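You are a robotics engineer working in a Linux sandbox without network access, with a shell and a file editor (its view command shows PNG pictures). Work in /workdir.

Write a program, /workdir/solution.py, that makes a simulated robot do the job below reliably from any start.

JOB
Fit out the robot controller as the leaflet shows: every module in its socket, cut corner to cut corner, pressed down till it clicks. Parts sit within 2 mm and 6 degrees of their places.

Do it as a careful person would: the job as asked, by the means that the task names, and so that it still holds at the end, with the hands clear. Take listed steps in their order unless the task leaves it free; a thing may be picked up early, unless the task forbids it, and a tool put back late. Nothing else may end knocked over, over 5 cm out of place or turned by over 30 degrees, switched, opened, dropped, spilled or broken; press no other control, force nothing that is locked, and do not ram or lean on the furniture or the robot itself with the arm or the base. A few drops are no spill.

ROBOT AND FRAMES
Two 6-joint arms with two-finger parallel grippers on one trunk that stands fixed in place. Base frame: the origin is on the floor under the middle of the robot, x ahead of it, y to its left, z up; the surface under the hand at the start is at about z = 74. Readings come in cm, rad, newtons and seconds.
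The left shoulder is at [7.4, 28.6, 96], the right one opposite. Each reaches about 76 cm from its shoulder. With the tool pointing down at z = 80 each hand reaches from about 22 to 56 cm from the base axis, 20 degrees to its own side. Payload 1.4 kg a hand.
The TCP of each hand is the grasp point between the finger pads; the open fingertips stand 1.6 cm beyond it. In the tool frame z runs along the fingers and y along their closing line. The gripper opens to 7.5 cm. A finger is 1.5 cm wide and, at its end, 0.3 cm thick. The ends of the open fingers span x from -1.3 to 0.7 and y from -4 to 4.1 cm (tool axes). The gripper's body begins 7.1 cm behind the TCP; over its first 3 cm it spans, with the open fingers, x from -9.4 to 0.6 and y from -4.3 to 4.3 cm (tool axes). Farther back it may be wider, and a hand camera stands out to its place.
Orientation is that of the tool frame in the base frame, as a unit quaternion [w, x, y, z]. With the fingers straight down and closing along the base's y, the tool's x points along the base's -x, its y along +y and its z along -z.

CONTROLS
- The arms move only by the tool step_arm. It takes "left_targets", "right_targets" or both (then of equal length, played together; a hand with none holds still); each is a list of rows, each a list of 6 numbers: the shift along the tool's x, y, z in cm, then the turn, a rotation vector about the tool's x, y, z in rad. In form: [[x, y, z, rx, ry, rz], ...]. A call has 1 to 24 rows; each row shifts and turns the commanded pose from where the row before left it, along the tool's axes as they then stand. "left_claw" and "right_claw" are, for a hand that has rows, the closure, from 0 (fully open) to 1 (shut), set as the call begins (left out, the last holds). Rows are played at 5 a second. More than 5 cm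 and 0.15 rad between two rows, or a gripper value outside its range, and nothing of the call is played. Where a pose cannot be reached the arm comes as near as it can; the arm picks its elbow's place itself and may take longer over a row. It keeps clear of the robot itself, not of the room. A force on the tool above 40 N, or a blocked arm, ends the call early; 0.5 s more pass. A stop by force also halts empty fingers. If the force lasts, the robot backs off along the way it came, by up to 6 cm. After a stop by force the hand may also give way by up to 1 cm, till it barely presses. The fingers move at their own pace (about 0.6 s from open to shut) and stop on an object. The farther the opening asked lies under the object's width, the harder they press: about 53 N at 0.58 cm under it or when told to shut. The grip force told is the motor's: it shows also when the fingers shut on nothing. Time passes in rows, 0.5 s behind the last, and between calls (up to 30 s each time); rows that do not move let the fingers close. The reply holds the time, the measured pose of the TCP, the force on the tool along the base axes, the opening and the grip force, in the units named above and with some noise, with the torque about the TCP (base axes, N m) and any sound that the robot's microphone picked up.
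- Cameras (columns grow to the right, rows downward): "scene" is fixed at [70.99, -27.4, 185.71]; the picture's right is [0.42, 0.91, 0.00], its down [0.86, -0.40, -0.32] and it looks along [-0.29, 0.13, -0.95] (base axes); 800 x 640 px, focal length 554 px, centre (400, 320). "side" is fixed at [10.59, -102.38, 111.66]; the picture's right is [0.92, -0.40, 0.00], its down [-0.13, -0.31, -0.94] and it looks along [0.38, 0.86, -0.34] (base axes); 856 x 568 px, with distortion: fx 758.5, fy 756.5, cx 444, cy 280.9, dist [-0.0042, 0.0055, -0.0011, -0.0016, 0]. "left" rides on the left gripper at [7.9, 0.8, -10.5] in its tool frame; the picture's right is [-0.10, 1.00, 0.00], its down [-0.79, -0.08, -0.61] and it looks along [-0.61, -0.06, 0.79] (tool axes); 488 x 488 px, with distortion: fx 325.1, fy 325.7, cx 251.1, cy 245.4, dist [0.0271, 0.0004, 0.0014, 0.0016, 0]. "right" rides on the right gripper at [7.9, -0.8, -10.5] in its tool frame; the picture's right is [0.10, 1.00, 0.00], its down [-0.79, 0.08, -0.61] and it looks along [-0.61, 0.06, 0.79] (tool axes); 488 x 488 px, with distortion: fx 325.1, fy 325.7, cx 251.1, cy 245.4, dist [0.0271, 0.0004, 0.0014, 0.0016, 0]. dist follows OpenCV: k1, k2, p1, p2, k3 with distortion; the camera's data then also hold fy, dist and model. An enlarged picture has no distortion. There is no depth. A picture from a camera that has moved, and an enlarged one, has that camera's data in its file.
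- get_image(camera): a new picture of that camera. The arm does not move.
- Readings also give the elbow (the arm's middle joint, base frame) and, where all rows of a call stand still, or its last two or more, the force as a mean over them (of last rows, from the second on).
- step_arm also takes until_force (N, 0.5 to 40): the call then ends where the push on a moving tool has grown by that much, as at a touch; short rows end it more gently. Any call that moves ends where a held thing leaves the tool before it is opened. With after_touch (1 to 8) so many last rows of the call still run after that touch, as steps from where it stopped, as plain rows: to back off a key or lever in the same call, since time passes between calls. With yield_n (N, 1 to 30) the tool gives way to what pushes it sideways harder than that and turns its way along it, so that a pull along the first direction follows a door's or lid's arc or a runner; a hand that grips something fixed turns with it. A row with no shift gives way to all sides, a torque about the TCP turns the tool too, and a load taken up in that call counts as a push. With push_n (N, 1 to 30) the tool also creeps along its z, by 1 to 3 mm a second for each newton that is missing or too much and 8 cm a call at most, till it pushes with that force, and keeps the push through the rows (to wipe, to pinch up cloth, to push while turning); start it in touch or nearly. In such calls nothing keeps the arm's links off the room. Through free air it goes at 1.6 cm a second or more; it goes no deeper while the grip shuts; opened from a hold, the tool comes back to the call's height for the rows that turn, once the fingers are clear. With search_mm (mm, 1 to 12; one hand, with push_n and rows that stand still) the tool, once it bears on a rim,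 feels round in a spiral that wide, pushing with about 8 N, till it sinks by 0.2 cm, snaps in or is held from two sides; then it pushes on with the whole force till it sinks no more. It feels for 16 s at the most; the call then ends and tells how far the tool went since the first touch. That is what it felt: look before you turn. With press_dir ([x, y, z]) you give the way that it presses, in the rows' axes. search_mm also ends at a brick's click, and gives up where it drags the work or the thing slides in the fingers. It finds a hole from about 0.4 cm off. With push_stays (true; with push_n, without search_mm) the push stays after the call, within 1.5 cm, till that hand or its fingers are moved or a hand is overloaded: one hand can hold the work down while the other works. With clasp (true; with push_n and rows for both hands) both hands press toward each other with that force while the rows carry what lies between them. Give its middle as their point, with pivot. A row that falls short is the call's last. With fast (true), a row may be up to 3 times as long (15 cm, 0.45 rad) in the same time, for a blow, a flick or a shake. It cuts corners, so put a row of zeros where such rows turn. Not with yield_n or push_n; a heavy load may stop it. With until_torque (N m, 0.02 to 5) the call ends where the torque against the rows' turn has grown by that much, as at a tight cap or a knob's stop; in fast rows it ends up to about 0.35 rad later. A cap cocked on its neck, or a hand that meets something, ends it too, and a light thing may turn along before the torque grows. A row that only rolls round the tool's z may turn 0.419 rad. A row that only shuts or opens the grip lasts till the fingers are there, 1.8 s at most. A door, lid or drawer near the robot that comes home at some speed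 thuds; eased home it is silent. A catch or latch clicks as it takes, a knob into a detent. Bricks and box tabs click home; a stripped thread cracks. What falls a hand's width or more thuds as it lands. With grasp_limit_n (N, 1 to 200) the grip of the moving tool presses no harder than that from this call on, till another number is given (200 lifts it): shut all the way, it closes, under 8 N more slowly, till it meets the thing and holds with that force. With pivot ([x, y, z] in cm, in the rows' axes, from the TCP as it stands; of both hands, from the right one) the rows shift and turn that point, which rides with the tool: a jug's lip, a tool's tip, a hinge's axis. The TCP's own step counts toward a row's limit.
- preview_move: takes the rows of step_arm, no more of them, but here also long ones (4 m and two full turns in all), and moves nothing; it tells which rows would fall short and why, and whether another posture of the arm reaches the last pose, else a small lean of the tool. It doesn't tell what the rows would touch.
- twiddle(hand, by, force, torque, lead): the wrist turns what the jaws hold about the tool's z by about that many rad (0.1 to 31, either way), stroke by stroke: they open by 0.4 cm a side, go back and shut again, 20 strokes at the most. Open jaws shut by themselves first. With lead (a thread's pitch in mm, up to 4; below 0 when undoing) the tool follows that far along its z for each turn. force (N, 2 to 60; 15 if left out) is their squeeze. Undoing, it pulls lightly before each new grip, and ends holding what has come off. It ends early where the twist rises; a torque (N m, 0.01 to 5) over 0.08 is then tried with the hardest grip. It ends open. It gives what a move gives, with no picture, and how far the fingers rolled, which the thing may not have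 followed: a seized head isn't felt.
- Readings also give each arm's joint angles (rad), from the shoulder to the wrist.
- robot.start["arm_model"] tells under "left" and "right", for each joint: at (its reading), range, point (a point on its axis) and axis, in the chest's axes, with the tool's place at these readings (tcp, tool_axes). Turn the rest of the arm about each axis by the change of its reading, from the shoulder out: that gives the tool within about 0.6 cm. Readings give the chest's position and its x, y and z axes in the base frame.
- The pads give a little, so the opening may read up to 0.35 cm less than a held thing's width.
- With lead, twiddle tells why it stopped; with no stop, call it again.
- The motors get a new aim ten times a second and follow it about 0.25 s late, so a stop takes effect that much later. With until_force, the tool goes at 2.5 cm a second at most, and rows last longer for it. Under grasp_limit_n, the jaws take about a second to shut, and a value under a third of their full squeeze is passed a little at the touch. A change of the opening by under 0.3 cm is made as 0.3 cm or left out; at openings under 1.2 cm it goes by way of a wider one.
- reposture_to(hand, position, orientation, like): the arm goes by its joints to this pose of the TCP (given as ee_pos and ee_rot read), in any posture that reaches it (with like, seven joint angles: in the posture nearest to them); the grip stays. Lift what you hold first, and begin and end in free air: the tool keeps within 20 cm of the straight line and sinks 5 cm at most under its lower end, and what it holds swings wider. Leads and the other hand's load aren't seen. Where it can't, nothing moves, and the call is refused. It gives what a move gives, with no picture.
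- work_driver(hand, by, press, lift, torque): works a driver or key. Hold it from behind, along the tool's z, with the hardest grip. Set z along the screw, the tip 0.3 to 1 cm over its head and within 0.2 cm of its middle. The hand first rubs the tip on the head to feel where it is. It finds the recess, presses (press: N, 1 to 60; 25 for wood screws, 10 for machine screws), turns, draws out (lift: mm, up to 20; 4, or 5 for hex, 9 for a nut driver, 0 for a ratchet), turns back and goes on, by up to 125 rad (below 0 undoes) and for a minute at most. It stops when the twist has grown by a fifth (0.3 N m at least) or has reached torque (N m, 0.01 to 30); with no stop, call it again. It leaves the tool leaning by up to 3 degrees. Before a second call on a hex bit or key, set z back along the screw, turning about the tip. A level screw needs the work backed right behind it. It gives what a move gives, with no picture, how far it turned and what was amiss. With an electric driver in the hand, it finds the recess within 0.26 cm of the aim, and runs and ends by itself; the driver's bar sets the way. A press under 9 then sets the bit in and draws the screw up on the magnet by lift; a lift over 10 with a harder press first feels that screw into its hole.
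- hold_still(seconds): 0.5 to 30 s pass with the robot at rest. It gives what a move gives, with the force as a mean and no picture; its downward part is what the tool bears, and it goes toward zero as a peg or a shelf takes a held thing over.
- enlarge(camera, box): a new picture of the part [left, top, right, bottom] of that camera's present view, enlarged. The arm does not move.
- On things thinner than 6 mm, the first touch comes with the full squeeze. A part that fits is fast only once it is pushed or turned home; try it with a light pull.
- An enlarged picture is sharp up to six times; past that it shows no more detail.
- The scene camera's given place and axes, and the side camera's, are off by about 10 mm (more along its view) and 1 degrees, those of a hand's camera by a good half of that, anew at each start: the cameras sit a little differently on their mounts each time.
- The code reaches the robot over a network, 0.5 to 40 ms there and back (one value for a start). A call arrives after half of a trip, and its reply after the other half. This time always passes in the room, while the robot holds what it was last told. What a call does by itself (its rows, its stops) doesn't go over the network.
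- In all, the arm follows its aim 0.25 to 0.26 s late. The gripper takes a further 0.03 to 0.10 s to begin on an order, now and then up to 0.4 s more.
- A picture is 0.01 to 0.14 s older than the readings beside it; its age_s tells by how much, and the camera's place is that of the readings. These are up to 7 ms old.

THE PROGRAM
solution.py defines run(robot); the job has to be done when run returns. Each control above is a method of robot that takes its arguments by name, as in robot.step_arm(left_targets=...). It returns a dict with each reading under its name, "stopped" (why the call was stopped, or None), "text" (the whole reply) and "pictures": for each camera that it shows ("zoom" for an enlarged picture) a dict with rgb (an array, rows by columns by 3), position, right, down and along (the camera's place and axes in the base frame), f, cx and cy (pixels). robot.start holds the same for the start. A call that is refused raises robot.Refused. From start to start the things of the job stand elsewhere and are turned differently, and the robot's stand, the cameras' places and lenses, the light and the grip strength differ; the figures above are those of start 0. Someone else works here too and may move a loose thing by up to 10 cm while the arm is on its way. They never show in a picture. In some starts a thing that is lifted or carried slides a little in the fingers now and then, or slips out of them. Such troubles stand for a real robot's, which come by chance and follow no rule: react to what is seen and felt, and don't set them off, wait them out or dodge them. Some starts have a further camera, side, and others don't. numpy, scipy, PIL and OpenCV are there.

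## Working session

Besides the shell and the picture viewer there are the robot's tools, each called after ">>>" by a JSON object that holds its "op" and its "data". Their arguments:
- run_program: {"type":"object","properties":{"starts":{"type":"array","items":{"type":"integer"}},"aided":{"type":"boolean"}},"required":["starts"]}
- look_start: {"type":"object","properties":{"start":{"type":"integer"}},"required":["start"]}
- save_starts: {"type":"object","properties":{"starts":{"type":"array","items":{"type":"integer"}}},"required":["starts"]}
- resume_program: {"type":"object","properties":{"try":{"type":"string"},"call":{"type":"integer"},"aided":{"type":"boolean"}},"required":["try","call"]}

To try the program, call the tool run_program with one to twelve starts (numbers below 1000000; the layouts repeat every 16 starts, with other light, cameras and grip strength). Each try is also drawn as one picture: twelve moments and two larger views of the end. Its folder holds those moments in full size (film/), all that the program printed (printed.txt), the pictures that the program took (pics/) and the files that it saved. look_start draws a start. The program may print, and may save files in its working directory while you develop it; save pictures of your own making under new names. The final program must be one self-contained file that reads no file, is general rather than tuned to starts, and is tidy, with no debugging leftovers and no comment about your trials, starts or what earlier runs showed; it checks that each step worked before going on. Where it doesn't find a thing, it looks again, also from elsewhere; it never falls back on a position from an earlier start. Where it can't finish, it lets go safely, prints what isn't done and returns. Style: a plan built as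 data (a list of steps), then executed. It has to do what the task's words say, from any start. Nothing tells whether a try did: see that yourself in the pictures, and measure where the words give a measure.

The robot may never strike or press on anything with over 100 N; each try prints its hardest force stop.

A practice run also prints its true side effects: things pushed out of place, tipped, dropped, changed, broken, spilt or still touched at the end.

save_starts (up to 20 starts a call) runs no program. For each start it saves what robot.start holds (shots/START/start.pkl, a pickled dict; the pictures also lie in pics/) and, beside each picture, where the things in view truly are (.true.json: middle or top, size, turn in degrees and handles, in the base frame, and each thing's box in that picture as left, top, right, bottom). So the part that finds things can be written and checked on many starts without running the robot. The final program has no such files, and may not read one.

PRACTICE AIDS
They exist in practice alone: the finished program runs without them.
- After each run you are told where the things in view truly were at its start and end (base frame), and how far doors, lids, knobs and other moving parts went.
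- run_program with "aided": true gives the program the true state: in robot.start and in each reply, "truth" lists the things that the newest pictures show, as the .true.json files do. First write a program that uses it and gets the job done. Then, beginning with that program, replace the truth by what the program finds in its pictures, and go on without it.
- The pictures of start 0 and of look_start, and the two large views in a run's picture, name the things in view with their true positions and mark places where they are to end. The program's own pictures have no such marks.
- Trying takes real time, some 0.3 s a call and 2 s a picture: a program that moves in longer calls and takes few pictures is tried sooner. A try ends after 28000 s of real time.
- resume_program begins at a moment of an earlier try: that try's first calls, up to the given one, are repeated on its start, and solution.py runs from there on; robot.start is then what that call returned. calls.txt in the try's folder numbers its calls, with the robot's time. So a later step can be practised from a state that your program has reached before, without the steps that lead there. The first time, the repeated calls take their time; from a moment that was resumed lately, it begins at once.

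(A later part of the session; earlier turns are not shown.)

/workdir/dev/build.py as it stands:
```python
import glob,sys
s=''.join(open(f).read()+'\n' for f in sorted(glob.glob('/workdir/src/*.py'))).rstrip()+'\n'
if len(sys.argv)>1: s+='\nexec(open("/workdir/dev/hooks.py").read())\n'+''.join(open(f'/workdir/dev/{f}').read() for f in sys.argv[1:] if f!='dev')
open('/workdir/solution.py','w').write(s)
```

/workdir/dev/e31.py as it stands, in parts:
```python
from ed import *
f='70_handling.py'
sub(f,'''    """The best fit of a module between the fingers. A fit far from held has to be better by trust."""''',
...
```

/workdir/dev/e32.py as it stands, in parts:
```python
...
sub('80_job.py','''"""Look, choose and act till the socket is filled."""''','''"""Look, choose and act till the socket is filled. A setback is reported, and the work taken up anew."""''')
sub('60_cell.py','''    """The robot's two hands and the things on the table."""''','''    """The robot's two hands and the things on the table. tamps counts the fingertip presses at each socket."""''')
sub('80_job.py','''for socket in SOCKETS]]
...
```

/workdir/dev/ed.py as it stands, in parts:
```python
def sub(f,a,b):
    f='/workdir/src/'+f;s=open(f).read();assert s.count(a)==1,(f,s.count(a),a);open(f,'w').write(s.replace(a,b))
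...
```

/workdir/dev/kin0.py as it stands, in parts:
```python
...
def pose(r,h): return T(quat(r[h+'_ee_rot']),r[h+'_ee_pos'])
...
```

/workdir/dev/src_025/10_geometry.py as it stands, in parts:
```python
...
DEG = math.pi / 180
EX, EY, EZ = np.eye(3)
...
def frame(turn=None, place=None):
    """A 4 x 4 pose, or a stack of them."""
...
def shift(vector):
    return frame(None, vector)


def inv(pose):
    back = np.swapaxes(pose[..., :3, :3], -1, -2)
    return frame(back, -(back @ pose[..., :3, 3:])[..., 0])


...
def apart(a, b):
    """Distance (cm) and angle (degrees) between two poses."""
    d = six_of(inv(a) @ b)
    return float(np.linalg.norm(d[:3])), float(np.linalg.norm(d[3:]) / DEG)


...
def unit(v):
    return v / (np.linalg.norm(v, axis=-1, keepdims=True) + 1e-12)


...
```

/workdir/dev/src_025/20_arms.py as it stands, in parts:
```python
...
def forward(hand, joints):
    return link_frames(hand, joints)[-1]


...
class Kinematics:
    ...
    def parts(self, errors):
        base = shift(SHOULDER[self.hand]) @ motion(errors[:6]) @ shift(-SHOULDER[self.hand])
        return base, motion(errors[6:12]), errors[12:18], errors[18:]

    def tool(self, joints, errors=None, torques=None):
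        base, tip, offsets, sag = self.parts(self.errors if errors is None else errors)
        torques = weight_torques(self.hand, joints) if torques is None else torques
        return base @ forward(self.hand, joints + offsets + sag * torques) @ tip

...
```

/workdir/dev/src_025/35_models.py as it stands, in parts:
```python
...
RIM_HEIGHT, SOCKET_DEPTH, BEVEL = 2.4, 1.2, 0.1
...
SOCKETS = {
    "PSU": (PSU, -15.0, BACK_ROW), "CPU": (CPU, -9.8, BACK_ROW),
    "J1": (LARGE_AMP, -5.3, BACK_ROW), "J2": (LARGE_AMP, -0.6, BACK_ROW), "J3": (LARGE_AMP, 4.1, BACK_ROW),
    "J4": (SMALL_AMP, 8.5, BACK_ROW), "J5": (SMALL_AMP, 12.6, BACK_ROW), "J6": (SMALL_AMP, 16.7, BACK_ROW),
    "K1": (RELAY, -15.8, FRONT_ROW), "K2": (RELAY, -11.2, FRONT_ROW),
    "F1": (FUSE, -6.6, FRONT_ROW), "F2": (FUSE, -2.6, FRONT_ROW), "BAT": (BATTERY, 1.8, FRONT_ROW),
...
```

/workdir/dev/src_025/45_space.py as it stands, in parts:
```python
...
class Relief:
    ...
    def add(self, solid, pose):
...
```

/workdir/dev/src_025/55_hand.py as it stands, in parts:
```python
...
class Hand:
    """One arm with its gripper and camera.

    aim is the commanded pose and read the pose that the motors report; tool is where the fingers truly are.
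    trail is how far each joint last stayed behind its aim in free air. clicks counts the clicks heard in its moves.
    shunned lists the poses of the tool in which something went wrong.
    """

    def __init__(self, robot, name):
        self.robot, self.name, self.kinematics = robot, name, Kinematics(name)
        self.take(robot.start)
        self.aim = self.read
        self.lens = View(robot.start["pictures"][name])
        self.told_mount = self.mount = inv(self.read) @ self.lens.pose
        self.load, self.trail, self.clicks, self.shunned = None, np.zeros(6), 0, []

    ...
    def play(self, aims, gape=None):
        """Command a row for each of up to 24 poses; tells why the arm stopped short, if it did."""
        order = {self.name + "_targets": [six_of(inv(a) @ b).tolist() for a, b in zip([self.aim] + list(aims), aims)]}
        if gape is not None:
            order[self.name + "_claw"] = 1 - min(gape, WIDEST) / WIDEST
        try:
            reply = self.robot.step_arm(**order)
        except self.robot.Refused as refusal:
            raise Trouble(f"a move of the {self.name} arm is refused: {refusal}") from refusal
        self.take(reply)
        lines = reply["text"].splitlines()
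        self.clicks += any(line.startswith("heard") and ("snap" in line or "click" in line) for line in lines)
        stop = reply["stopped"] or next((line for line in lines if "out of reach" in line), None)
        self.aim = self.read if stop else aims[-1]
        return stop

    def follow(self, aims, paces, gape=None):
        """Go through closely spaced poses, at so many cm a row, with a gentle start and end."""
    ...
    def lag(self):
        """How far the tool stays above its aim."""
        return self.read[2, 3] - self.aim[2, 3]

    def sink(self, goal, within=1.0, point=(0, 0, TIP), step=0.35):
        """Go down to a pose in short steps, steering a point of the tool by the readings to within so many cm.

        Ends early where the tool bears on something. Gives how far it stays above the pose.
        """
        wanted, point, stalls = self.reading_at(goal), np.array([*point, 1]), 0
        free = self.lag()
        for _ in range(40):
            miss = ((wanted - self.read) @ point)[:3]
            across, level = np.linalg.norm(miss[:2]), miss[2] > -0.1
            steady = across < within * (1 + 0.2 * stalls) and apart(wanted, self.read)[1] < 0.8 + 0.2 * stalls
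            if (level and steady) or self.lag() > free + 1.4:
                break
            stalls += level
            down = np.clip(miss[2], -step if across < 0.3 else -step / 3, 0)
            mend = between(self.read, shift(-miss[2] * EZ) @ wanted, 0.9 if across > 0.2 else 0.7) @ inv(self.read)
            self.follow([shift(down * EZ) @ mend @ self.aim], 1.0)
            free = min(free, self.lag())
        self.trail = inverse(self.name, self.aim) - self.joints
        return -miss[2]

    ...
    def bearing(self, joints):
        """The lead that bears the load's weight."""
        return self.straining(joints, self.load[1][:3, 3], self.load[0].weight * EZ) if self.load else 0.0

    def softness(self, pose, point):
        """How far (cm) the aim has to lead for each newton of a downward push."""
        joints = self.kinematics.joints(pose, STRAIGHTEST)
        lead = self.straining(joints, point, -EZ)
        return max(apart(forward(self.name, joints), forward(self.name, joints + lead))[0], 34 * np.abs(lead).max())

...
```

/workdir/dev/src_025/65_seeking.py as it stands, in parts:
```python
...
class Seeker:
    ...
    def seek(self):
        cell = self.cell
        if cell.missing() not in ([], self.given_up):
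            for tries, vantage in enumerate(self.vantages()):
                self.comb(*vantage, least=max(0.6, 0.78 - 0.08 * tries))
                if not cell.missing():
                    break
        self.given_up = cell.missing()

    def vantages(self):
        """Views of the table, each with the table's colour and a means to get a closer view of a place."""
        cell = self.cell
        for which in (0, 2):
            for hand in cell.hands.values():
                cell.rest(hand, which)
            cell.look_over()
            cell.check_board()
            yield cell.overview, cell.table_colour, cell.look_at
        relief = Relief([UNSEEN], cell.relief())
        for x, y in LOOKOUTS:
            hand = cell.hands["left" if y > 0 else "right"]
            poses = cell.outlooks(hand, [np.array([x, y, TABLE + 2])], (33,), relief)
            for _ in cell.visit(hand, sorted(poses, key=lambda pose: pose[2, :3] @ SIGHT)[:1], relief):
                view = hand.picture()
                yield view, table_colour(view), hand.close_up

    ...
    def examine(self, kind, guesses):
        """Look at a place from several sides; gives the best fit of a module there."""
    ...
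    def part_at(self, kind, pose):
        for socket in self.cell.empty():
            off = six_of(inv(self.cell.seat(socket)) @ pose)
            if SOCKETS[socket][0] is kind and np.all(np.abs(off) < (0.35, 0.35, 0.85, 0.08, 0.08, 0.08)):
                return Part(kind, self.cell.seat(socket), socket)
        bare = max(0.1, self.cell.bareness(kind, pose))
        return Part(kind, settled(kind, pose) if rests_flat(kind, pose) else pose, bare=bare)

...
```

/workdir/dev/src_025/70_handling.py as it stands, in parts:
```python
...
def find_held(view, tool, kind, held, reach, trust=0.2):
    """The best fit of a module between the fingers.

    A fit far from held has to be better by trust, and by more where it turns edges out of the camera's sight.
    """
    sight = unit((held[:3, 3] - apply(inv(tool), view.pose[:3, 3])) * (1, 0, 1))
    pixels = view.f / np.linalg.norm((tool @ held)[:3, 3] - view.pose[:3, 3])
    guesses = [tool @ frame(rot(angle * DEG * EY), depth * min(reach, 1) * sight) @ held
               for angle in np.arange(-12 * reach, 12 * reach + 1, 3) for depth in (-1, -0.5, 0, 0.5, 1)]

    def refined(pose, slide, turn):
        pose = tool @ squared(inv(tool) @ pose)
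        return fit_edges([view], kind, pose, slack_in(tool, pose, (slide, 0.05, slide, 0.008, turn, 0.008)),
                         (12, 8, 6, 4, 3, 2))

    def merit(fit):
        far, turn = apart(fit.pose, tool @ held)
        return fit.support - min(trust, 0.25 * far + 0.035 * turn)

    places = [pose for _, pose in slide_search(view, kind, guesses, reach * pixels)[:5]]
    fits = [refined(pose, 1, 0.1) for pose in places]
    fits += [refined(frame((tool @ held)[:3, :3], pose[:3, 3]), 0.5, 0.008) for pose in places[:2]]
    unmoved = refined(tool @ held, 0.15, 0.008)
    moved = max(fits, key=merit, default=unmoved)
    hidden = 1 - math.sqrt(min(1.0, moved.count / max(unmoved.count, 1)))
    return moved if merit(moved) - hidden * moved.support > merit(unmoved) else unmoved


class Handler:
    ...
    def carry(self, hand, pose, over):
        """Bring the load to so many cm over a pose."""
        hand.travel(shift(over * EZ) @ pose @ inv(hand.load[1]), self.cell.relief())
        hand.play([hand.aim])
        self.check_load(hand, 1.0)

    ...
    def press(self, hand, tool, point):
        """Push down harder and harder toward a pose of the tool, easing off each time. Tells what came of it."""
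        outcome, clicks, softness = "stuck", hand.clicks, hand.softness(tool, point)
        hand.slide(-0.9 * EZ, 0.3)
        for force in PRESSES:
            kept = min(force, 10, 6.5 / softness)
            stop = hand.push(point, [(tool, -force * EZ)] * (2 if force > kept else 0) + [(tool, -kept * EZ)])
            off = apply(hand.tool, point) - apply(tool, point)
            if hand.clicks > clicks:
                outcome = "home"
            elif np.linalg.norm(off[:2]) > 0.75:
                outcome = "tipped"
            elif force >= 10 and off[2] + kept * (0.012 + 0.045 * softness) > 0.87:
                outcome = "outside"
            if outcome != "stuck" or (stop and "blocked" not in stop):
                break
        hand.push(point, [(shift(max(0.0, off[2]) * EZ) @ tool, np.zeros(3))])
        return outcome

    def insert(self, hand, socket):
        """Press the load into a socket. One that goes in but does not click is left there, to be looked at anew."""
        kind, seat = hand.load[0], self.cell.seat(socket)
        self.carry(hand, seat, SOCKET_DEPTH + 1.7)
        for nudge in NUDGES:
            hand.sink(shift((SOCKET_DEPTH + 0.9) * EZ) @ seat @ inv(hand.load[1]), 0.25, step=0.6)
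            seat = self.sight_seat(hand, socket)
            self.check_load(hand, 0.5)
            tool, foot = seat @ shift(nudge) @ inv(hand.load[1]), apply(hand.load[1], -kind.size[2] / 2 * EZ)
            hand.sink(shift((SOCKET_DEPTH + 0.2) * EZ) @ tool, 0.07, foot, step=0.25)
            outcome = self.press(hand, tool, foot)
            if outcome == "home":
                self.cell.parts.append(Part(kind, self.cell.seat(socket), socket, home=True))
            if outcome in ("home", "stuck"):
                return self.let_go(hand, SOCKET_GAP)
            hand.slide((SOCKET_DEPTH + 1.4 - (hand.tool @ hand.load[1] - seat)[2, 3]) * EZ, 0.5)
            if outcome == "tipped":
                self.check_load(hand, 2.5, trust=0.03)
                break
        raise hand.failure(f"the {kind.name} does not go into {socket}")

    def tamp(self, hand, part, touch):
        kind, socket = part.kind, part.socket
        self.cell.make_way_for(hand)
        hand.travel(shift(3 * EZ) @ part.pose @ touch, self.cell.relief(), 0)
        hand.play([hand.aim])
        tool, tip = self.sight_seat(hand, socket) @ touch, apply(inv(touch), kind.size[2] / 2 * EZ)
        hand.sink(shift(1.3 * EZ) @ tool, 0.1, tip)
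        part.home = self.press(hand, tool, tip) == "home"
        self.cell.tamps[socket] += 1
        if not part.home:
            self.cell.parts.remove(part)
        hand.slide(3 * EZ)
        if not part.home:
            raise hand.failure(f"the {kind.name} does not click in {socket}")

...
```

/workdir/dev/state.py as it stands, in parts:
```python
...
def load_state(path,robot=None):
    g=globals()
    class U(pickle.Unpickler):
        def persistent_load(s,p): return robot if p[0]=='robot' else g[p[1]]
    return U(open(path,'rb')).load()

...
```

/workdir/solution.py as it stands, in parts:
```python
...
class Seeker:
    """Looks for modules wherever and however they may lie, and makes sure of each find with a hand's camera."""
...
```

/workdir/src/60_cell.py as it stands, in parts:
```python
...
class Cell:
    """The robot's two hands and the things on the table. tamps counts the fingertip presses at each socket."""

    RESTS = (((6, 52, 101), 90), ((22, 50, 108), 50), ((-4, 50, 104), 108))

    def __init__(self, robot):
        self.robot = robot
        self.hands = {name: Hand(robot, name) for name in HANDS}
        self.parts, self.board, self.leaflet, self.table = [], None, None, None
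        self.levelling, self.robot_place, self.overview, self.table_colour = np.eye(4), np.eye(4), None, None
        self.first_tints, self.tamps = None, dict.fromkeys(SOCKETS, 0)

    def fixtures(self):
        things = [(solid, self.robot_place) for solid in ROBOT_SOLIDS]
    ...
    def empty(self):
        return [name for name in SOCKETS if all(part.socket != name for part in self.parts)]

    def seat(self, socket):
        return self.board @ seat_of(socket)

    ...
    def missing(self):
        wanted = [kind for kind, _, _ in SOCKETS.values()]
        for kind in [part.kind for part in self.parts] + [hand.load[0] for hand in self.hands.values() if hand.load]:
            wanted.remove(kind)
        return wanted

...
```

```bash
cd /workdir; cat runs/025_start120/printed.txt; ls runs/025_start120; sed -n 150,292p src/40_finding.py
```

```text
CPU: a module has slipped out of the left hand.
J1: the left arm was stopped on its way.
J2: a module has slipped out of the left hand.
J3: the large amplifier needed a closer look.
J3: the left arm was stopped on its way.
J3: the large amplifier is not where it was.
J3: the large amplifier is not where it was.
BAT: the backup battery needed a closer look.
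BAT: a module has slipped out of the left hand.
X3: no grey terminal block is found.
X3: no grey terminal block is found.
Every module has clicked into its socket.
calls.txt
film
film.png
pics
printed.txt
solution.py
    return turns


def alike(kind, pose):
    """The poses in which a module takes up nearly the same room."""
    return [pose @ frame(turn) for turn in CUBE_TURNS if np.abs(np.abs(turn) @ kind.size - kind.size).max() < 0.9]


def distinct(found, count):
    """The best few of (score, pose) pairs that differ from each other."""
    kept = []
    for score, pose in sorted(found, key=lambda pair: -pair[0]):
        if len(kept) < count and all(max(np.divide(apart(pose, other), (1.5, 14))) > 1 for _, other in kept):
            kept.append((score, pose))
    return kept


def recognise_tumbled(view, table, kind, point, reach):
    """Scores and poses for a module that may lie at any slant, within reach cm of the line of sight to point."""
    far = np.linalg.norm(point - view.pose[:3, 3])
    places = slide_search(view, kind, frame(tumbled_turns(), point), reach * view.f / far)
    fitting, found = likeness(view, table, kind.colour), []
    for _, pose in distinct(places[:400], 60):
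        slack = slack_in(frame(view.pose[:3, :3], pose[:3, 3]), pose, [1, 1, 3] + [0.15] * 3)
        fit = fit_edges([view], kind, pose, slack, (14, 10, 8, 6, 4, 3, 2))
        if fit.count > 25:
            found.append((fit.support + looks(view, kind, fit.pose, fitting), fit.pose))
    return distinct(found, 10)


def label_bonus(view, kind, pose):
    """A bonus where a view shows print on the module's head; a loss where it shows none, or some on its foot."""
    eye = apply(inv(pose), view.pose[:3, 3])
    end = np.sign(eye[2])
    face = grid(np.linspace(-0.28, 0.2, 9), np.linspace(-0.3, 0.36, 25), [end / 2]) * kind.size
    points = apply(pose, face)
    if end * unit(eye - face.mean(0))[2] < 0.25 or view.open_to(points).mean() < 0.9:
        return 0.0
    shades = np.log(view.colours(view.project(points)[:, None]).mean(-1) + 14).reshape(25, 9)
    printed = np.clip((np.abs(np.diff(shades, 2, 0)).mean() - 0.04) / 0.1, 0, 1)
    return 0.45 * printed - 0.3 if end > 0 else -0.15 * printed


def judge(views, kind, pose):
    """How well close views bear a pose out, each with some play for its camera; and their mean fit."""
    fits = [fit_edges([view], kind, pose, [0.4] * 3 + [0.02] * 3, (16, 12, 8, 6, 4, 3, 2)) for view in views]
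    merit = sum((fit.support - 0.35) * fit.count / 150 + label_bonus(view, kind, fit.pose)
                for view, fit in zip(views, fits))
    counts, supports = np.array([(fit.count + 1, fit.support + 1e-3) for fit in fits]).T
    mean = np.average([six_of(inv(pose) @ fit.pose) for fit in fits], 0, counts * supports ** 2)
    return merit, Fit(pose @ motion(mean), np.average(supports, 0, counts))


def shows_way_round(view, kind, pose):
    """Whether a view tells a module's pose from those in which it would look much the same."""
    others = [shift((kind.rise(other) - kind.rise(pose)) * EZ) @ other
              for other in alike(kind, pose) if apart(other, pose)[1] > 1]
    return judge([view], kind, pose)[0] > max(judge([view], kind, other)[0] for other in others) + 0.03


def best_verdict(views, kind, guesses):
    """The merit and the fit of the pose near any of the guesses that the views bear out best."""
    places = []
    for view in views:
        pixels = view.f / np.linalg.norm(guesses[0][:3, 3] - view.pose[:3, 3])
        places += distinct(slide_search(view, kind, guesses, 2 * pixels)[:400], 5)
    joined = [fit_edges(views, kind, pose, [1.5] * 3 + [0.15] * 3, (20, 14, 10, 7, 5)).pose for _, pose in places]
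    rough = distinct([(merit, fit.pose) for merit, fit in (judge(views, kind, pose) for pose in joined)], 3)
    verdicts = [judge(views, kind, judge(views, kind, other)[1].pose)
                for _, pose in rough for other in alike(kind, pose)]
    return max(verdicts, key=lambda verdict: verdict[0], default=(-np.inf, Fit(guesses[0])))


def identify(views, kind, guesses):
    """The fit of a module in close views from several sides. If no guess holds, all other turns are tried."""
    best = best_verdict(views, kind, guesses)
    place = best[1].pose[:3, 3]
    for others in ([resting(kind, turn, place) for turn in FLAT_TURNS], frame(tumbled_turns(), place)):
        if best[1].support < 0.8:
            best = max(best, best_verdict(views, kind, others), key=lambda verdict: verdict[0])
    return best[1]


def board_guesses(view, table):
    """Poses where something of the board's size covers the table, the likeliest first."""
    bare = cv2.blur(likeness(view, table, "table"), (5, 5))
    inner = np.array([(x, y, -1) for x in np.linspace(-18.5, 18.5, 13) for y in (-8, -4, 0, 4, 8)])
    outer = np.array([(x, y, -2) for x in np.linspace(-18, 18, 9) for y in (-11, 12)]
                     + [(x, y, -2) for x in (-21.5, 21.5) for y in np.linspace(-8, 8, 9)])
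    spots = grid(np.arange(34.0, 66), np.arange(-30.0, 31), [TABLE + RIM_HEIGHT])[:, None]
    found = []
    for yaw in np.arange(-135, -44, 3):
        turn = rot(yaw * DEG * EZ)
        around, on = (view.colours(view.project(spots + points @ turn.T), bare).mean((1, 2))
                      for points in (outer, inner))
        found.append(((around - on).max(), frame(turn, spots[(around - on).argmax(), 0])))
    guesses = []
    for _, pose in sorted(found, key=lambda pair: -pair[0]):
        if all(apart(pose, other)[1] > 8 for other in guesses):
            guesses.append(pose)
    return guesses[:3]


def find_board(views, guesses, reach, slack):
    """The best fit of the board near any of several poses."""
    places = slide_search(views[0], BOARD, guesses, reach, keep=2)[:6]
    fits = [fit_edges(views, BOARD, pose, slack, (8, 8, 6, 4, 3, 2, 2)) for _, pose in places]
    return max(fits, key=lambda fit: fit.support, default=Fit(guesses[0]))


def find_leaflet(view, table, board):
    paper = cv2.blur(likeness(view, table, "paper"), (5, 5))
    marks = LEAFLET.all_marks[::3]
    spots = grid(board[0, 3] + np.arange(8.0, 40), board[1, 3] + np.arange(-36.0, 37), [TABLE])[:, None]
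    best = (0.0, None)
    for yaw in np.arange(-45, 46, 3):
        turn = rot(yaw * DEG * EZ)
        inner, outer = (view.project(spots + (marks.points + way * marks.sides) @ turn.T) for way in (0.9, -0.9))
        score = ((view.colours(inner, paper) - view.colours(outer, paper))[..., 0] * view.inside(inner)).mean(1)
        if score.max() > best[0]:
            best = (score.max(), frame(turn, spots[score.argmax(), 0]))
    if best[0] < 0.2:
        return None
    return fit_edges([view], LEAFLET, best[1], (1, 1, 0.01, 0.001, 0.001, 0.05), (8, 6, 4, 3)).pose


def find_table(view, table):
    """The table's edges, as lines (outward normal, offset) in the base frame."""
    mask = cv2.morphologyEx(likeness(view, table, "table").astype(np.uint8), cv2.MORPH_OPEN, np.ones((5, 5)))
    _, labels, stats, _ = cv2.connectedComponentsWithStats(mask)
    large = 1 + np.flatnonzero(stats[1:, cv2.CC_STAT_AREA] > 0.1 * stats[1:, cv2.CC_STAT_AREA].max())
    rim = cv2.convexHull(cv2.findNonZero(np.isin(labels, large).astype(np.uint8)))[:, 0]
    return ConvexHull(view.on_level(rim, TABLE)[:, :2]).equations


def find_fingers(views, opening):
    """Where the fingers are in the tool's axes as they are read; the views are posed in those axes."""
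    model, slack, fits = FingerModel(opening), (1, 1, 1, 0.006, 0.006, 0.006), []
    for view in views:
        sight = unit(np.array([FRONT, 0, TIP]) - view.pose[:3, 3])
        places = slide_search(view, model, [shift(sight * depth) for depth in np.arange(-2.4, 2.5, 0.2)], 55)
        fits.append(fit_edges(views, model, places[0][1], slack, (8, 6, 4, 3, 2, 2), np.eye(4)))
    return max(fits, key=lambda fit: fit.support)
```

```bash
cd /workdir; sed -n 75,153p src/20_arms.py; cat dev/r10.py; cd dev; python r10.py 026 2>&1 | cut -c1-220 | head -40
```

```text
    frames = link_frames(hand, joints)
    axes, points = joint_screws(hand, frames)
    masses = ((1, 1.2, (0, 0, 13)), (2, 1.0, (12, 0, 5)), (3, 0.45, (5, 0, -5)), (4, 0.4, (0, 0, 0)),
              (5, 0.7, (0, 0, -6)))
    total = 0
    for link, mass, middle in masses:
        lever = (frames[link] @ (*middle, 1))[..., None, :3] - points
        total = total + np.sum(np.cross(lever, -0.0981 * mass * EZ) * axes, -1) * (np.arange(6) <= link)
    return total


class Kinematics:
    """Where the tool truly is at given joint readings, learnt from what the hand's camera sees.

    The errors are a shifted base, a shifted tool, an offset in each joint and a sag under the arm's weight.
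    """

    SLACK = np.array([2, 2, 1, 0.006, 0.006, 0.03] + [0.3] * 3 + [0.02] * 3 + [0.06] * 6 + [0.004] * 3 + [0.02] * 3)
    FLOOR = np.diag(np.array([0.07] * 3 + [0.003] * 3) ** 2)

    def __init__(self, hand):
        self.hand, self.errors, self.sightings = hand, np.zeros(24), []

    def parts(self, errors):
        base = shift(SHOULDER[self.hand]) @ motion(errors[:6]) @ shift(-SHOULDER[self.hand])
        return base, motion(errors[6:12]), errors[12:18], errors[18:]

    def tool(self, joints, errors=None, torques=None):
        base, tip, offsets, sag = self.parts(self.errors if errors is None else errors)
        torques = weight_torques(self.hand, joints) if torques is None else torques
        return base @ forward(self.hand, joints + offsets + sag * torques) @ tip

    def joints(self, pose, straightest=-1.0, rough=False):
        """The readings at which the tool truly has this pose."""
        base, tip, offsets, sag = self.parts(self.errors)
        ideal = inv(base) @ pose @ inv(tip)
        slip = offsets + sag * weight_torques(self.hand, np.array([0, 0.9, 1.0, 0.8, 1.57, 0]))
        true = inverse(self.hand, ideal, max(0.0, straightest + slip[2]))
        if not rough:
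            slip = offsets + sag * weight_torques(self.hand, true - slip)
        return true - slip

    def ends(self, joints):
        """The least and the greatest readings that the joints allow. The wrist's end nears as the elbow straightens."""
        offsets, unknown = self.errors[12:18], 0 if self.sightings else 5 * DEG
        straight = np.clip((50 * DEG + FOREARM_RISE - joints[..., 2:3]) / (30 * DEG), 0, 1)
        return (JOINT_LOW - np.minimum(offsets, 0) + unknown,
                JOINT_HIGH - np.maximum(offsets, 0) - unknown - straight * np.eye(6)[3] * 5 * DEG)

    def allowed(self, joints):
        low, high = self.ends(joints)
        return np.clip(joints, low + DEG, high - DEG)

    def strain(self, joints, margin=0.0):
        """A cost for a posture that is near the arm's limits, infinite beyond them."""
        bend, lean = joints[..., 2] - FOREARM_RISE, np.abs(joints[..., 4] - math.pi / 2)
        low, high = self.ends(joints)
        spare = np.minimum(joints - low, high - joints).min(-1)
        cost = np.clip(2 - bend / (18 * DEG), 0, 2) + np.clip(1 - spare / (10 * DEG), 0, 1) + 0.3 * lean
        usable = (bend > STRAIGHTEST + 3 * DEG + margin) & (spare > 3 * DEG + margin) & (lean < 66 * DEG - margin)
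        return np.where(usable & (bend < 135 * DEG) & (np.abs(joints[..., 0]) < 110 * DEG), cost, np.inf)

    def learn(self, joints, tool, spread):
        """Take in one sighting of the tool's pose, with its covariance in the tool's axes."""
        self.sightings.append((joints, tool, np.linalg.inv(np.linalg.cholesky(spread + self.FLOOR))))
        joints, tools, scales = map(np.array, zip(*self.sightings))
        torques = weight_torques(self.hand, joints)

        def misses(errors):
            off = inv(self.tool(joints, errors, torques)) @ tools
            return (scales @ np.hstack([off[:, :3, 3], rotvec(off[:, :3, :3])])[..., None])[..., 0]

        for turn in range(4):
            miss = misses(self.errors)
            slope = np.stack([(misses(self.errors + step) - miss).ravel() for step in np.eye(24) * 1e-5], 1) / 1e-5
            trust = 1 / (1 + np.sum(miss ** 2, 1) / 30) if turn or len(miss) > 8 else np.ones(len(miss))
            weighted = slope.T * np.repeat(trust, 6)
            self.errors = self.errors - np.linalg.solve(weighted @ slope + np.diag(self.SLACK ** -2),
                                                        weighted @ miss.ravel() + self.errors / self.SLACK ** 2)
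from lib import *
import re
def recs(d):
    f=open(d+'/rec.pkl','rb');out=[]
    while 1:
        try: out.append(pickle.load(f))
        except EOFError: return out
np.set_printoptions(precision=0)
for d in sorted(sum([glob.glob(f'/workdir/runs/{a}*') for a in sys.argv[1:]],[])):
    L=open(d+'/log.txt').read().split('\n');R=None
    for i,l in enumerate(L):
        if 'TROUBLE' in l and 'stopped on its way' in l:
            R=R or recs(d);n=int(l[1:].split()[0]);h='left' if 'left' in l else 'right';e=R[n-1][2]
            plan=next(x for x in L[i::-1] if 'PLAN' in x)
            print(d[14:],n,np.array(e[h+'_ee_pos']),'F',np.array(e[h+'_contact_force']),'q',np.delete(e[h+'_joint angles'],2)/DEG,(e['stopped'] or next(x for x in e['text'].split('\n') if 'reach' in x)[50:])[:130],'|',plan[:100])
026_start120 328 [29. 29. 84.] F [-0. -1.  0.] q [ 1. 53. 86. 87. 90.  3.] rm can: row 1 (row 1: joint 4 at its end (1 is at the shoulder); short by 0.4 cm and 0.017 rad) | [320 416] PLAN left large amplifier (26.2,27.1,
026_start120 517 [36. 38. 83.] F [ 1.  1. -0.] q [-29.  60.  71.  88.  70.  27.] rm can: row 9 (row 9: joint 4 at its end (1 is at the shoulder); short by 0.7 cm and 0.0 rad) | [488 625] PLAN left large amplifier (34.3,7
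026_start121 422 [32. 28. 82.] F [1. 1. 0.] q [-6. 60. 79. 88. 75. 14.] rm can: row 7 (row 7: joint 4 at its end (1 is at the shoulder); short by 0.7 cm and 0.0 rad) | [392 483] PLAN left large amplifier (61.9,29.4,75.30
026_start122 284 [32. 35. 83.] F [-0. -1. -1.] q [  4.  56.  83.  88. 108. -23.] rm can: row 8 (row 8: joint 4 at its end (1 is at the shoulder); short by 0.6 cm and 0.0 rad) | [254 382] PLAN left power supply (34.4,10.4
026_start122 799 [ 54. -13.  80.] F [ 2. -1.  1.] q [ 14.  60.  55.  65.  88. 103.] stopped in row 1 (right hand): the force on the tool passed its limit at 40 N (the readings are from after the stop); the commande | [70
```

```bash
cd /workdir/dev; cat > e40.py <<'EOF'
from ed import *
# 1. a held module may have slid along its weight
sub('70_handling.py','''    fits += [refined(frame((tool @ held)[:3, :3], pose[:3, 3]), 0.5, 0.008) for pose in places[:2]]
''','''    fits += [refined(frame((tool @ held)[:3, :3], pose[:3, 3]), 0.5, 0.008) for pose in places[:2]]
    fits += [refined(tool @ shift(far * fall) @ held, 0.3, 0.008) for far in np.linspace(0.4, 2.4, 6)]
''')
sub('70_handling.py','''    pixels = view.f / np.linalg.norm((tool @ held)[:3, 3] - view.pose[:3, 3])
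    guesses = [tool @ frame''','''    fall = unit(-tool[2, :3] * (1, 0, 1))
    pixels = view.f / np.linalg.norm((tool @ held)[:3, 3] - view.pose[:3, 3])
    guesses = [tool @ frame''')
sub('70_handling.py','''    """The best fit of a module between the fingers.
''','''    """The best fit of a module between the fingers: within reach cm of held, or slid farther by its weight.
''')
# 2. sink eases off where it bears
sub('55_hand.py','''        Ends early where the tool bears on something. Gives how far it stays above the pose.''',
 '''        Where the tool bears on something, it eases off and ends early. Gives how far it stays above the pose.''')
sub('55_hand.py','''            if (level and steady) or self.lag() > free + 1.4:
                break
''','''            borne = self.lag() > free + 1.4 or np.linalg.norm((self.aim - self.read)[:2, 3]) > 2
            if borne:
                self.follow([shift(-(free + 0.15) * EZ) @ self.read], 1.0)
            if borne or (level and steady):
                break
''')
# 3. a click counts from the start of the descent
sub('55_hand.py','''clicks counts the clicks heard in its moves.
    shunned''','''clicked is set when a click is heard.
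    shunned''')
sub('55_hand.py','self.load, self.trail, self.clicks, self.shunned = None, np.zeros(6), 0, []','self.load, self.trail, self.clicked, self.shunned = None, np.zeros(6), False, []')
sub('55_hand.py','self.clicks += any(','self.clicked |= any(')
sub('70_handling.py','outcome, clicks, softness = "stuck", hand.clicks, hand.softness(tool, point)','outcome, softness = "stuck", hand.softness(tool, point)')
sub('70_handling.py','if hand.clicks > clicks:','if hand.clicked:')
sub('70_handling.py','''        self.carry(hand, seat, SOCKET_DEPTH + 1.7)
''','''        self.carry(hand, seat, SOCKET_DEPTH + 1.7)
        self.cell.tried.add(socket)
        hand.clicked = False
''')
sub('70_handling.py','''        hand.sink(shift(1.3 * EZ) @ tool, 0.1, tip)
''','''        hand.clicked = False
        hand.sink(shift(1.3 * EZ) @ tool, 0.1, tip)
''')
# 4. look into the socket first
sub('60_cell.py','''    """The robot's two hands and the things on the table. tamps counts the fingertip presses at each socket."""
''','''    """The robot's two hands and the things on the table.

    tried holds the sockets that a module has been brought to; tamps counts the fingertip presses at each socket.
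    """
''')
sub('60_cell.py','self.first_tints, self.tamps = None, dict.fromkeys(SOCKETS, 0)','self.first_tints, self.tried, self.tamps = None, set(), dict.fromkeys(SOCKETS, 0)')
sub('65_seeking.py','''        cell = self.cell
        if cell.missing() not in ([], self.given_up):
''','''        cell = self.cell
        for socket in cell.empty():
            if socket in cell.tried and SOCKETS[socket][0] in cell.missing():
                self.look_in(socket)
        if cell.missing() not in ([], self.given_up):
''')
sub('65_seeking.py','''    def vantages(self):''','''    def look_in(self, socket):
        """Take note of a module that stands in a socket without having clicked."""
        kind = SOCKETS[socket][0]
        fit = self.examine(kind, [self.cell.seat(socket)])
        part = self.part_at(kind, fit.pose)
        if fit.support > 0.6 and part.socket == socket:
            self.cell.parts.append(part)

    def vantages(self):''')
# 5. leave the wrist room for the aim's lead
sub('20_arms.py','''        """The least and the greatest readings that the joints allow. The wrist's end nears as the elbow straightens."""
        offsets, unknown = self.errors[12:18], 0 if self.sightings else 5 * DEG
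''','''        """The least and the greatest readings that the joints allow.

        The wrist keeps some room for the aim's lead under a load, and its end nears as the elbow straightens.
        """
        offsets, unknown, wrist = self.errors[12:18], 0 if self.sightings else 5 * DEG, np.eye(6)[3]
''')
sub('20_arms.py','JOINT_HIGH - np.maximum(offsets, 0) - unknown - straight * np.eye(6)[3] * 5 * DEG)','JOINT_HIGH - np.maximum(offsets, wrist * 2.5 * DEG) - unknown - straight * wrist * 5 * DEG)')
EOF
python e40.py && grep -n "clicks" ../src/*.py ../dev/hooks.py; grep -n "\.ends(\|\.allowed(" ../src/*.py; awk 'length>120' ../src/*.py; cat smoke.py | head -30; sed -n 1,30p ../src/20_arms.py
```

```text
../src/10_geometry.py:1:"""Fits out the robot controller: every module into its socket, in the leaflet's order, pressed till it clicks.
../src/20_arms.py:128:        low, high = self.ends(joints)
../src/20_arms.py:134:        low, high = self.ends(joints)
../src/45_space.py:64:        return kinematics.allowed(kinematics.joints(poses, STRAIGHTEST))
../src/55_hand.py:107:        aims = self.kinematics.allowed(way + self.bearing(way))
import sys,os,pickle,glob,copy
sys.path.insert(0,'/workdir/dev');os.chdir('/tmp/smoke')
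for _f in sorted(glob.glob('/workdir/src/*.py')): exec(compile(open(_f).read(),_f,'exec'))
exec(open('/workdir/dev/hooks.py').read())
class Fake:
    class Refused(Exception): pass
    def __init__(s,st):
        s.start=pickle.load(open(f'/workdir/shots/{st}/start.pkl','rb'));s.r={k:v for k,v in s.start.items() if k!='pictures'};s.r['stopped']=None;s.r['text']='clock'
        s.pics=s.start['pictures'];s.pose={};s.mount={}
        for h in HANDS:
            w,x,y,z=s.r[h+'_ee_rot'];s.pose[h]=frame(Rotation.from_quat((x,y,z,w)).as_matrix(),s.r[h+'_ee_pos']);s.mount[h]=inv(s.pose[h])@camera_pose(s.pics[h])
    def reply(s):
        for h in HANDS:
            x,y,z,w=Rotation.from_matrix(s.pose[h][:3,:3]).as_quat();s.r[h+'_ee_rot']=[w,x,y,z];s.r[h+'_ee_pos']=s.pose[h][:3,3].tolist()
        return dict(s.r)
    def step_arm(s,**kw):
        for h in HANDS:
            for row in kw.get(h+'_targets',[]):
                assert np.linalg.norm(row[:3])<=5 and np.linalg.norm(row[3:])<=.15,row
                s.pose[h]=s.pose[h]@motion(np.array(row))
            if h+'_claw' in kw: s.r[h+'_opening']=7.5*(1-kw[h+'_claw'])
        return s.reply()
    def reposture_to(s,**kw): return s.reply()
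    def pic(s,camera):
        p=dict(s.pics[camera])
        if camera in HANDS:
            c=s.pose[camera]@s.mount[camera];p.update(position=c[:3,3],right=c[:3,0],down=c[:3,1],along=c[:3,2])
        return p
    def get_image(s,camera): return dict(s.reply(),pictures={camera:s.pic(camera)})
    def enlarge(s,camera,box):

# ---------------------------------------------------------------- the arms

HANDS = ("left", "right")
SIDE = {"left": 1, "right": -1}
SHOULDER = {hand: np.array([6.0, 30.0 * side, 96.0]) for hand, side in SIDE.items()}
JOINT_LOW = np.array([-2.58309, -1.53589, 0.03491, -1.53589, 0.03491, -2.05949])
JOINT_HIGH = np.array([3.01942, 2.05949, 3.05433, 1.53589, 3.10669, 2.05949])
JOINT_STIFFNESS = np.array([80.0, 80, 80, 10, 10, 10])
UPPER_ARM, FOREARM, FOREARM_RISE = 26.4, math.hypot(24.5, 6.0), math.atan2(6.0, 24.5)
DOWN = np.diag([-1.0, 1.0, -1.0])
LINK_SHIFTS = ((2, 0, 0), (0, 0, UPPER_ARM), (24.5, 0, 6), (0, 0, -7.4), (0, 0, 0))
JOINT_AXES = (2, 1, 1, 1, 0, 2)
JOINT_ZERO = np.array([0, 0, 1, 1, 1, 0]) * math.pi / 2
FLANGE_TO_TCP = frame(DOWN, (-4.4, 0, -16.63))
STRAIGHTEST = 14 * DEG


def spin(axis, angle):
    """Turns about a coordinate axis, for an array of angles."""
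    angle = np.asarray(angle, float)
    turn, (i, j) = np.zeros(angle.shape + (3, 3)), ((axis + 1) % 3, (axis + 2) % 3)
    turn[..., axis, axis] = 1
    turn[..., i, i] = turn[..., j, j] = np.cos(angle)
    turn[..., j, i], turn[..., i, j] = np.sin(angle), -np.sin(angle)
    return turn


def joint_signs(hand):
    return np.array([-SIDE[hand], 1, 1, 1, SIDE[hand], SIDE[hand]])
```

```bash
cd /workdir; awk -F'[][ ]' '($2>=545 && $2<=572)||($2>=1440 && $2<=1492)' runs/023_start108/log.txt | cut -c1-170
```

```text
[545 764]   board 0.92 254 [ 0.25  0.24 -0.06 -0.04  0.09 -0.11]
[546 764]   held large amplifier 0.86 118 off [ 0.02  0.01 -0.02] [ 0.05  0.01 -0.01] y -0.01 0.3s
[551 768]   sink [ 0.03  0.07 -0.07] 0.2 lag -0.93
[553 771]   push [-0. -0. -4.] off [-0.06  0.27  0.71] F [-4.8  1.8  6.3]
[554 772]   push [-0. -0. -7.] off [-0.17  0.21  0.55] F [-2.5  1.1  7.4]
[555 774]   push [ -0.  -0. -10.] off [-0.26  0.15  0.5 ] F [ 1.4 -1.1 10.6]
[556 775]   push [0. 0. 0.] off [0.06 0.13 0.09] F [ 2.6 -0.1 -0.9]
[556 775]   PRESS outside
[558 778]   sink [ 0.06  0.08 -1.45] 0.1 lag -2.79
[559 778]   board 0.9 231 [ 0.14  0.27 -0.01 -0.03 -0.07 -0.03]
[560 778]   held large amplifier 0.8 118 off [-0.02  0.    0.02] [-0.1   0.   -0.03] y -0.01 0.2s
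[560 778]   sink [-0.03  0.02 -0.89] 0.3 lag -2.87
[562 781]   push [-0. -0. -4.] off [-0.15  0.03  0.49] F [ 1.1  0.5 -1.4]
[563 782]   push [-0. -0. -7.] off [-0.21  0.1   0.45] F [ 1.7 -0.1  1. ]
[564 784]   push [ -0.  -0. -10.] off [-0.23  0.21  0.39] F [-3.3  2.5  3.2]
[565 786]   push [ -0.  -0. -14.] off [-0.27  0.12  0.38] F [-1.7  0.8  3.8]
[566 789]   push [ -0.  -0. -18.] off [-0.26  0.08  0.32] F [0.2 0.4 3.6]
[567 792]   push [ -0.  -0. -23.] off [-0.28  0.08  0.25] F [ 1.2 -0.5  3.5]
[568 797] TEXT heard: snap
[568 797]   push [ -0.  -0. -28.] off [-0.3   0.04 -0.04] F [ 6.2 -2.1  1. ]
[569 799]   push [0. 0. 0.] off [-0.02 -0.04 -0.03] F [ 1.4  0.5 -8.7]
[569 799]   PRESS home
[570 800]   grip 3.3 3.27 F [-1.9  0.2 -0.1] lag -0.77
[1440 1954]   board 0.94 358 [-0.03 -0.03 -0.09 -0.08 -0.06  0.08]
[1441 1954]   held fuse carrier 0.96 88 off [-0.01 -0.    0.01] [ 0.05 -0.02 -0.04] y -0.01 0.2s
[1444 1956]   sink [-0.06  0.01  0.04] 0.3 lag -0.05
[1446 1959]   push [-0. -0. -4.] off [-0.08  0.03  0.74] F [-1.2  0.6  7.6]
[1447 1960]   push [-0. -0. -7.] off [-0.1   0.02  0.57] F [-2.1  0.6 10.7]
[1448 1961]   push [ -0.  -0. -10.] off [-0.14  0.06  0.57] F [-1.1  1.2 12.6]
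[1449 1962]   push [0. 0. 0.] off [-0.   -0.02  0.02] F [ 0.1 -0.2  0.7]
[1449 1962]   PRESS outside
[1450 1964]   sink [ 0.02 -0.02 -1.48] 0.2 lag -2.01
[1451 1964]   board 0.93 311 [ 0.01  0.02 -0.1  -0.02 -0.06  0.06]
[1452 1964]   held fuse carrier 0.75 87 off [-0.01 -0.    0.01] [-0.07 -0.05  0.02] y -0.01 0.1s
[1452 1964]   sink [-0.03  0.   -0.79] 0.1 lag -2.04
[1454 1967]   push [-0. -0. -4.] off [-0.12  0.02  0.6 ] F [-2.1  1.3 -0.8]
[1455 1968]   push [-0. -0. -7.] off [-0.09  0.12  0.66] F [ 3.7 -2.   3.6]
[1456 1969]   push [ -0.  -0. -10.] off [-0.17  0.11  0.61] F [-0.2  0.7  6.7]
[1457 1970]   push [0. 0. 0.] off [-0.03  0.03  0.03] F [ 2.6 -1.6 -4.9]
[1457 1970]   PRESS outside
[1463 1976]   sink [-0.09 -0.14 -0.06] 0.2 lag -0.04
[1464 1976]   board 0.93 334 [ 0.14 -0.11 -0.15 -0.   -0.02 -0.1 ]
[1465 1976]   held fuse carrier 0.96 88 off [ 0.02  0.   -0.02] [-0.04  0.03  0.05] y -0.01 0.2s
[1469 1979]   sink [-0.01  0.   -0.05] 0.3 lag -0.04
[1471 1982]   push [-0. -0. -4.] off [-0.25  0.15  0.75] F [-0.8  1.6  7.1]
[1472 1983]   push [-0. -0. -7.] off [-0.27  0.2   0.73] F [-1.8  0.5 10.8]
[1473 1984]   push [ -0.  -0. -10.] off [-0.3   0.23  0.6 ] F [-2.9 -0.2 12.5]
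[1474 1985]   push [0. 0. 0.] off [-0.15  0.12  0.08] F [ 1.6 -0.8  2.4]
[1474 1985]   PRESS outside
[1475 1987]   sink [ 0.11  0.07 -1.44] 0.3 lag -1.9
[1476 1987]   board 0.93 283 [ 0.09  0.03 -0.03 -0.06 -0.01  0.07]
[1477 1987]   held fuse carrier 0.68 88 off [-0.01  0.    0.01] [ 0.04 -0.01 -0.06] y -0.01 0.2s
[1481 1990]   sink [ 0.07 -0.01 -0.91] 0.2 lag -1.95
[1483 1993]   push [-0. -0. -4.] off [ 0.02 -0.01  0.53] F [1.7 0.1 0.4]
[1484 1994]   push [-0. -0. -7.] off [ 0.01 -0.    0.57] F [ 4.1 -1.4  3.1]
[1485 1995]   push [ -0.  -0. -10.] off [0.02 0.18 0.49] F [-2.   2.6  5.4]
[1486 1997]   push [ -0.  -0. -14.] off [-0.04  0.07  0.49] F [-2.2  1.5  5.8]
[1487 1999]   push [ -0.  -0. -18.] off [0.06 0.23 0.48] F [-2.9  1.4  6. ]
[1488 2001]   push [ -0.  -0. -23.] off [0.03 0.15 0.44] F [-0.4  0.3  3.5]
[1489 2004] TEXT heard: snap
[1489 2004]   push [ -0.  -0. -28.] off [ 0.01  0.14 -0.01] F [ 0.7 -0.3  4.3]
[1490 2006]   push [0. 0. 0.] off [0.15 0.01 0.03] F [ 0.7  0.1 -6.9]
[1490 2006]   PRESS home
[1491 2007]   grip 2.1 2.11 F [ 0.8  0.2 -0.1] lag -0.71
```

```bash
cd /workdir/dev; cat > e41.py <<'EOF'
from ed import *
sub('55_hand.py','self.follow([shift(-(free + 0.15) * EZ) @ self.read], 1.0)','self.follow([forward(self.name, self.joints + self.bearing(self.joints))], 1.0)')
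EOF
python e41.py; cat > h10.py <<'EOF'
from lib import *
out=pickle.load(open('h8.pkl','rb'));n=0
for f,k,old,fs,held,dt in out:
    if max(x[0] for x in fs)<old[0]-0.15: continue
    a=load_state(f);r=find_held(*a);h=inv(a[1])@r.pose
    if apart(h,old[2])[0]>0.08:
        n+=1;print(f.split('/')[3],f.split('/')[-1][:4],k,'old %.2f %d'%old[:2],(old[2]-held)[:3,3].round(2),'new %.2f %d'%(r.support,r.count),(h-held)[:3,3].round(2),round(apart(h,held)[1],1))
print(n)
EOF
timeout 570 python h10.py; mkdir -p /tmp/smoke; python smoke.py 3 2>&1 | tail -5
```

```text
023_start118 1275 red terminal block old 0.67 130 [ 0.02 -0.01 -0.03] new 0.85 129 [-0.11 -0.04  0.19] 0.5
024_start112 0523 large amplifier old 0.56 133 [ 0.34 -0.03 -0.29] new 0.74 137 [ 0.84 -0.04  1.06] 0.2
024_start112 0897 small amplifier old 0.80 134 [ 0.08 -0.01 -0.06] new 0.87 131 [-0.06 -0.02  0.09] 0.2
024_start117 0699 large amplifier old 0.63 120 [ 0.   -0.02  0.04] new 0.74 125 [0.27 0.03 0.19] 0.3
024_start117 0935 small amplifier old 0.72 141 [ 0.1  -0.01 -0.33] new 0.74 143 [ 0.1  -0.01  0.15] 0.2
026_start122 0721 small amplifier old 0.55 134 [ 0.19  0.01 -0.14] new 0.95 137 [0.19 0.01 1.43] 0.3
6
PSU: the power supply is not where it was.
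PSU: no power supply is found.
PSU: no power supply is found.
PSU: no power supply is found.
Trouble('PSU is not filled, since no power supply is found')
```

```bash
cd /workdir
python dev/build.py t_stuck.py; tail -12 solution.py; cat dev/sum.sh
```

```text
    undone = [socket for socket in SOCKETS if socket not in home]
    print(f"Not clicked home: {', '.join(undone)}." if undone else "Every module has clicked into its socket.")

exec(open("/workdir/dev/hooks.py").read())
_press=Handler.press;_seen=set();_ins=Handler.insert;_full=PRESSES
def insert(h,hand,socket):
    global PRESSES
    if socket not in _seen: PRESSES=(4,7)
    _seen.add(socket)
    try: return _ins(h,hand,socket)
    finally: PRESSES=_full
Handler.insert=insert
#!/bin/bash
# summary of the last N runs
cd /workdir/runs; for d in $(ls -d [0-9]* | tail -${1:-1}); do echo "== $d plans $(grep -c PLAN $d/log.txt) snaps $(grep -c 'heard: snap' $d/log.txt) $(tail -1 $d/printed.txt | cut -c1-100)"; grep -E "TROUBLE|STOPPED|TEXT|Error|survey missing \['|PRESS [^h]|PLAN (drag|tamp)|touch False" $d/log.txt | grep -v "heard: snap$" | grep -v "arm was stopped" | cut -c1-130; done; date
```

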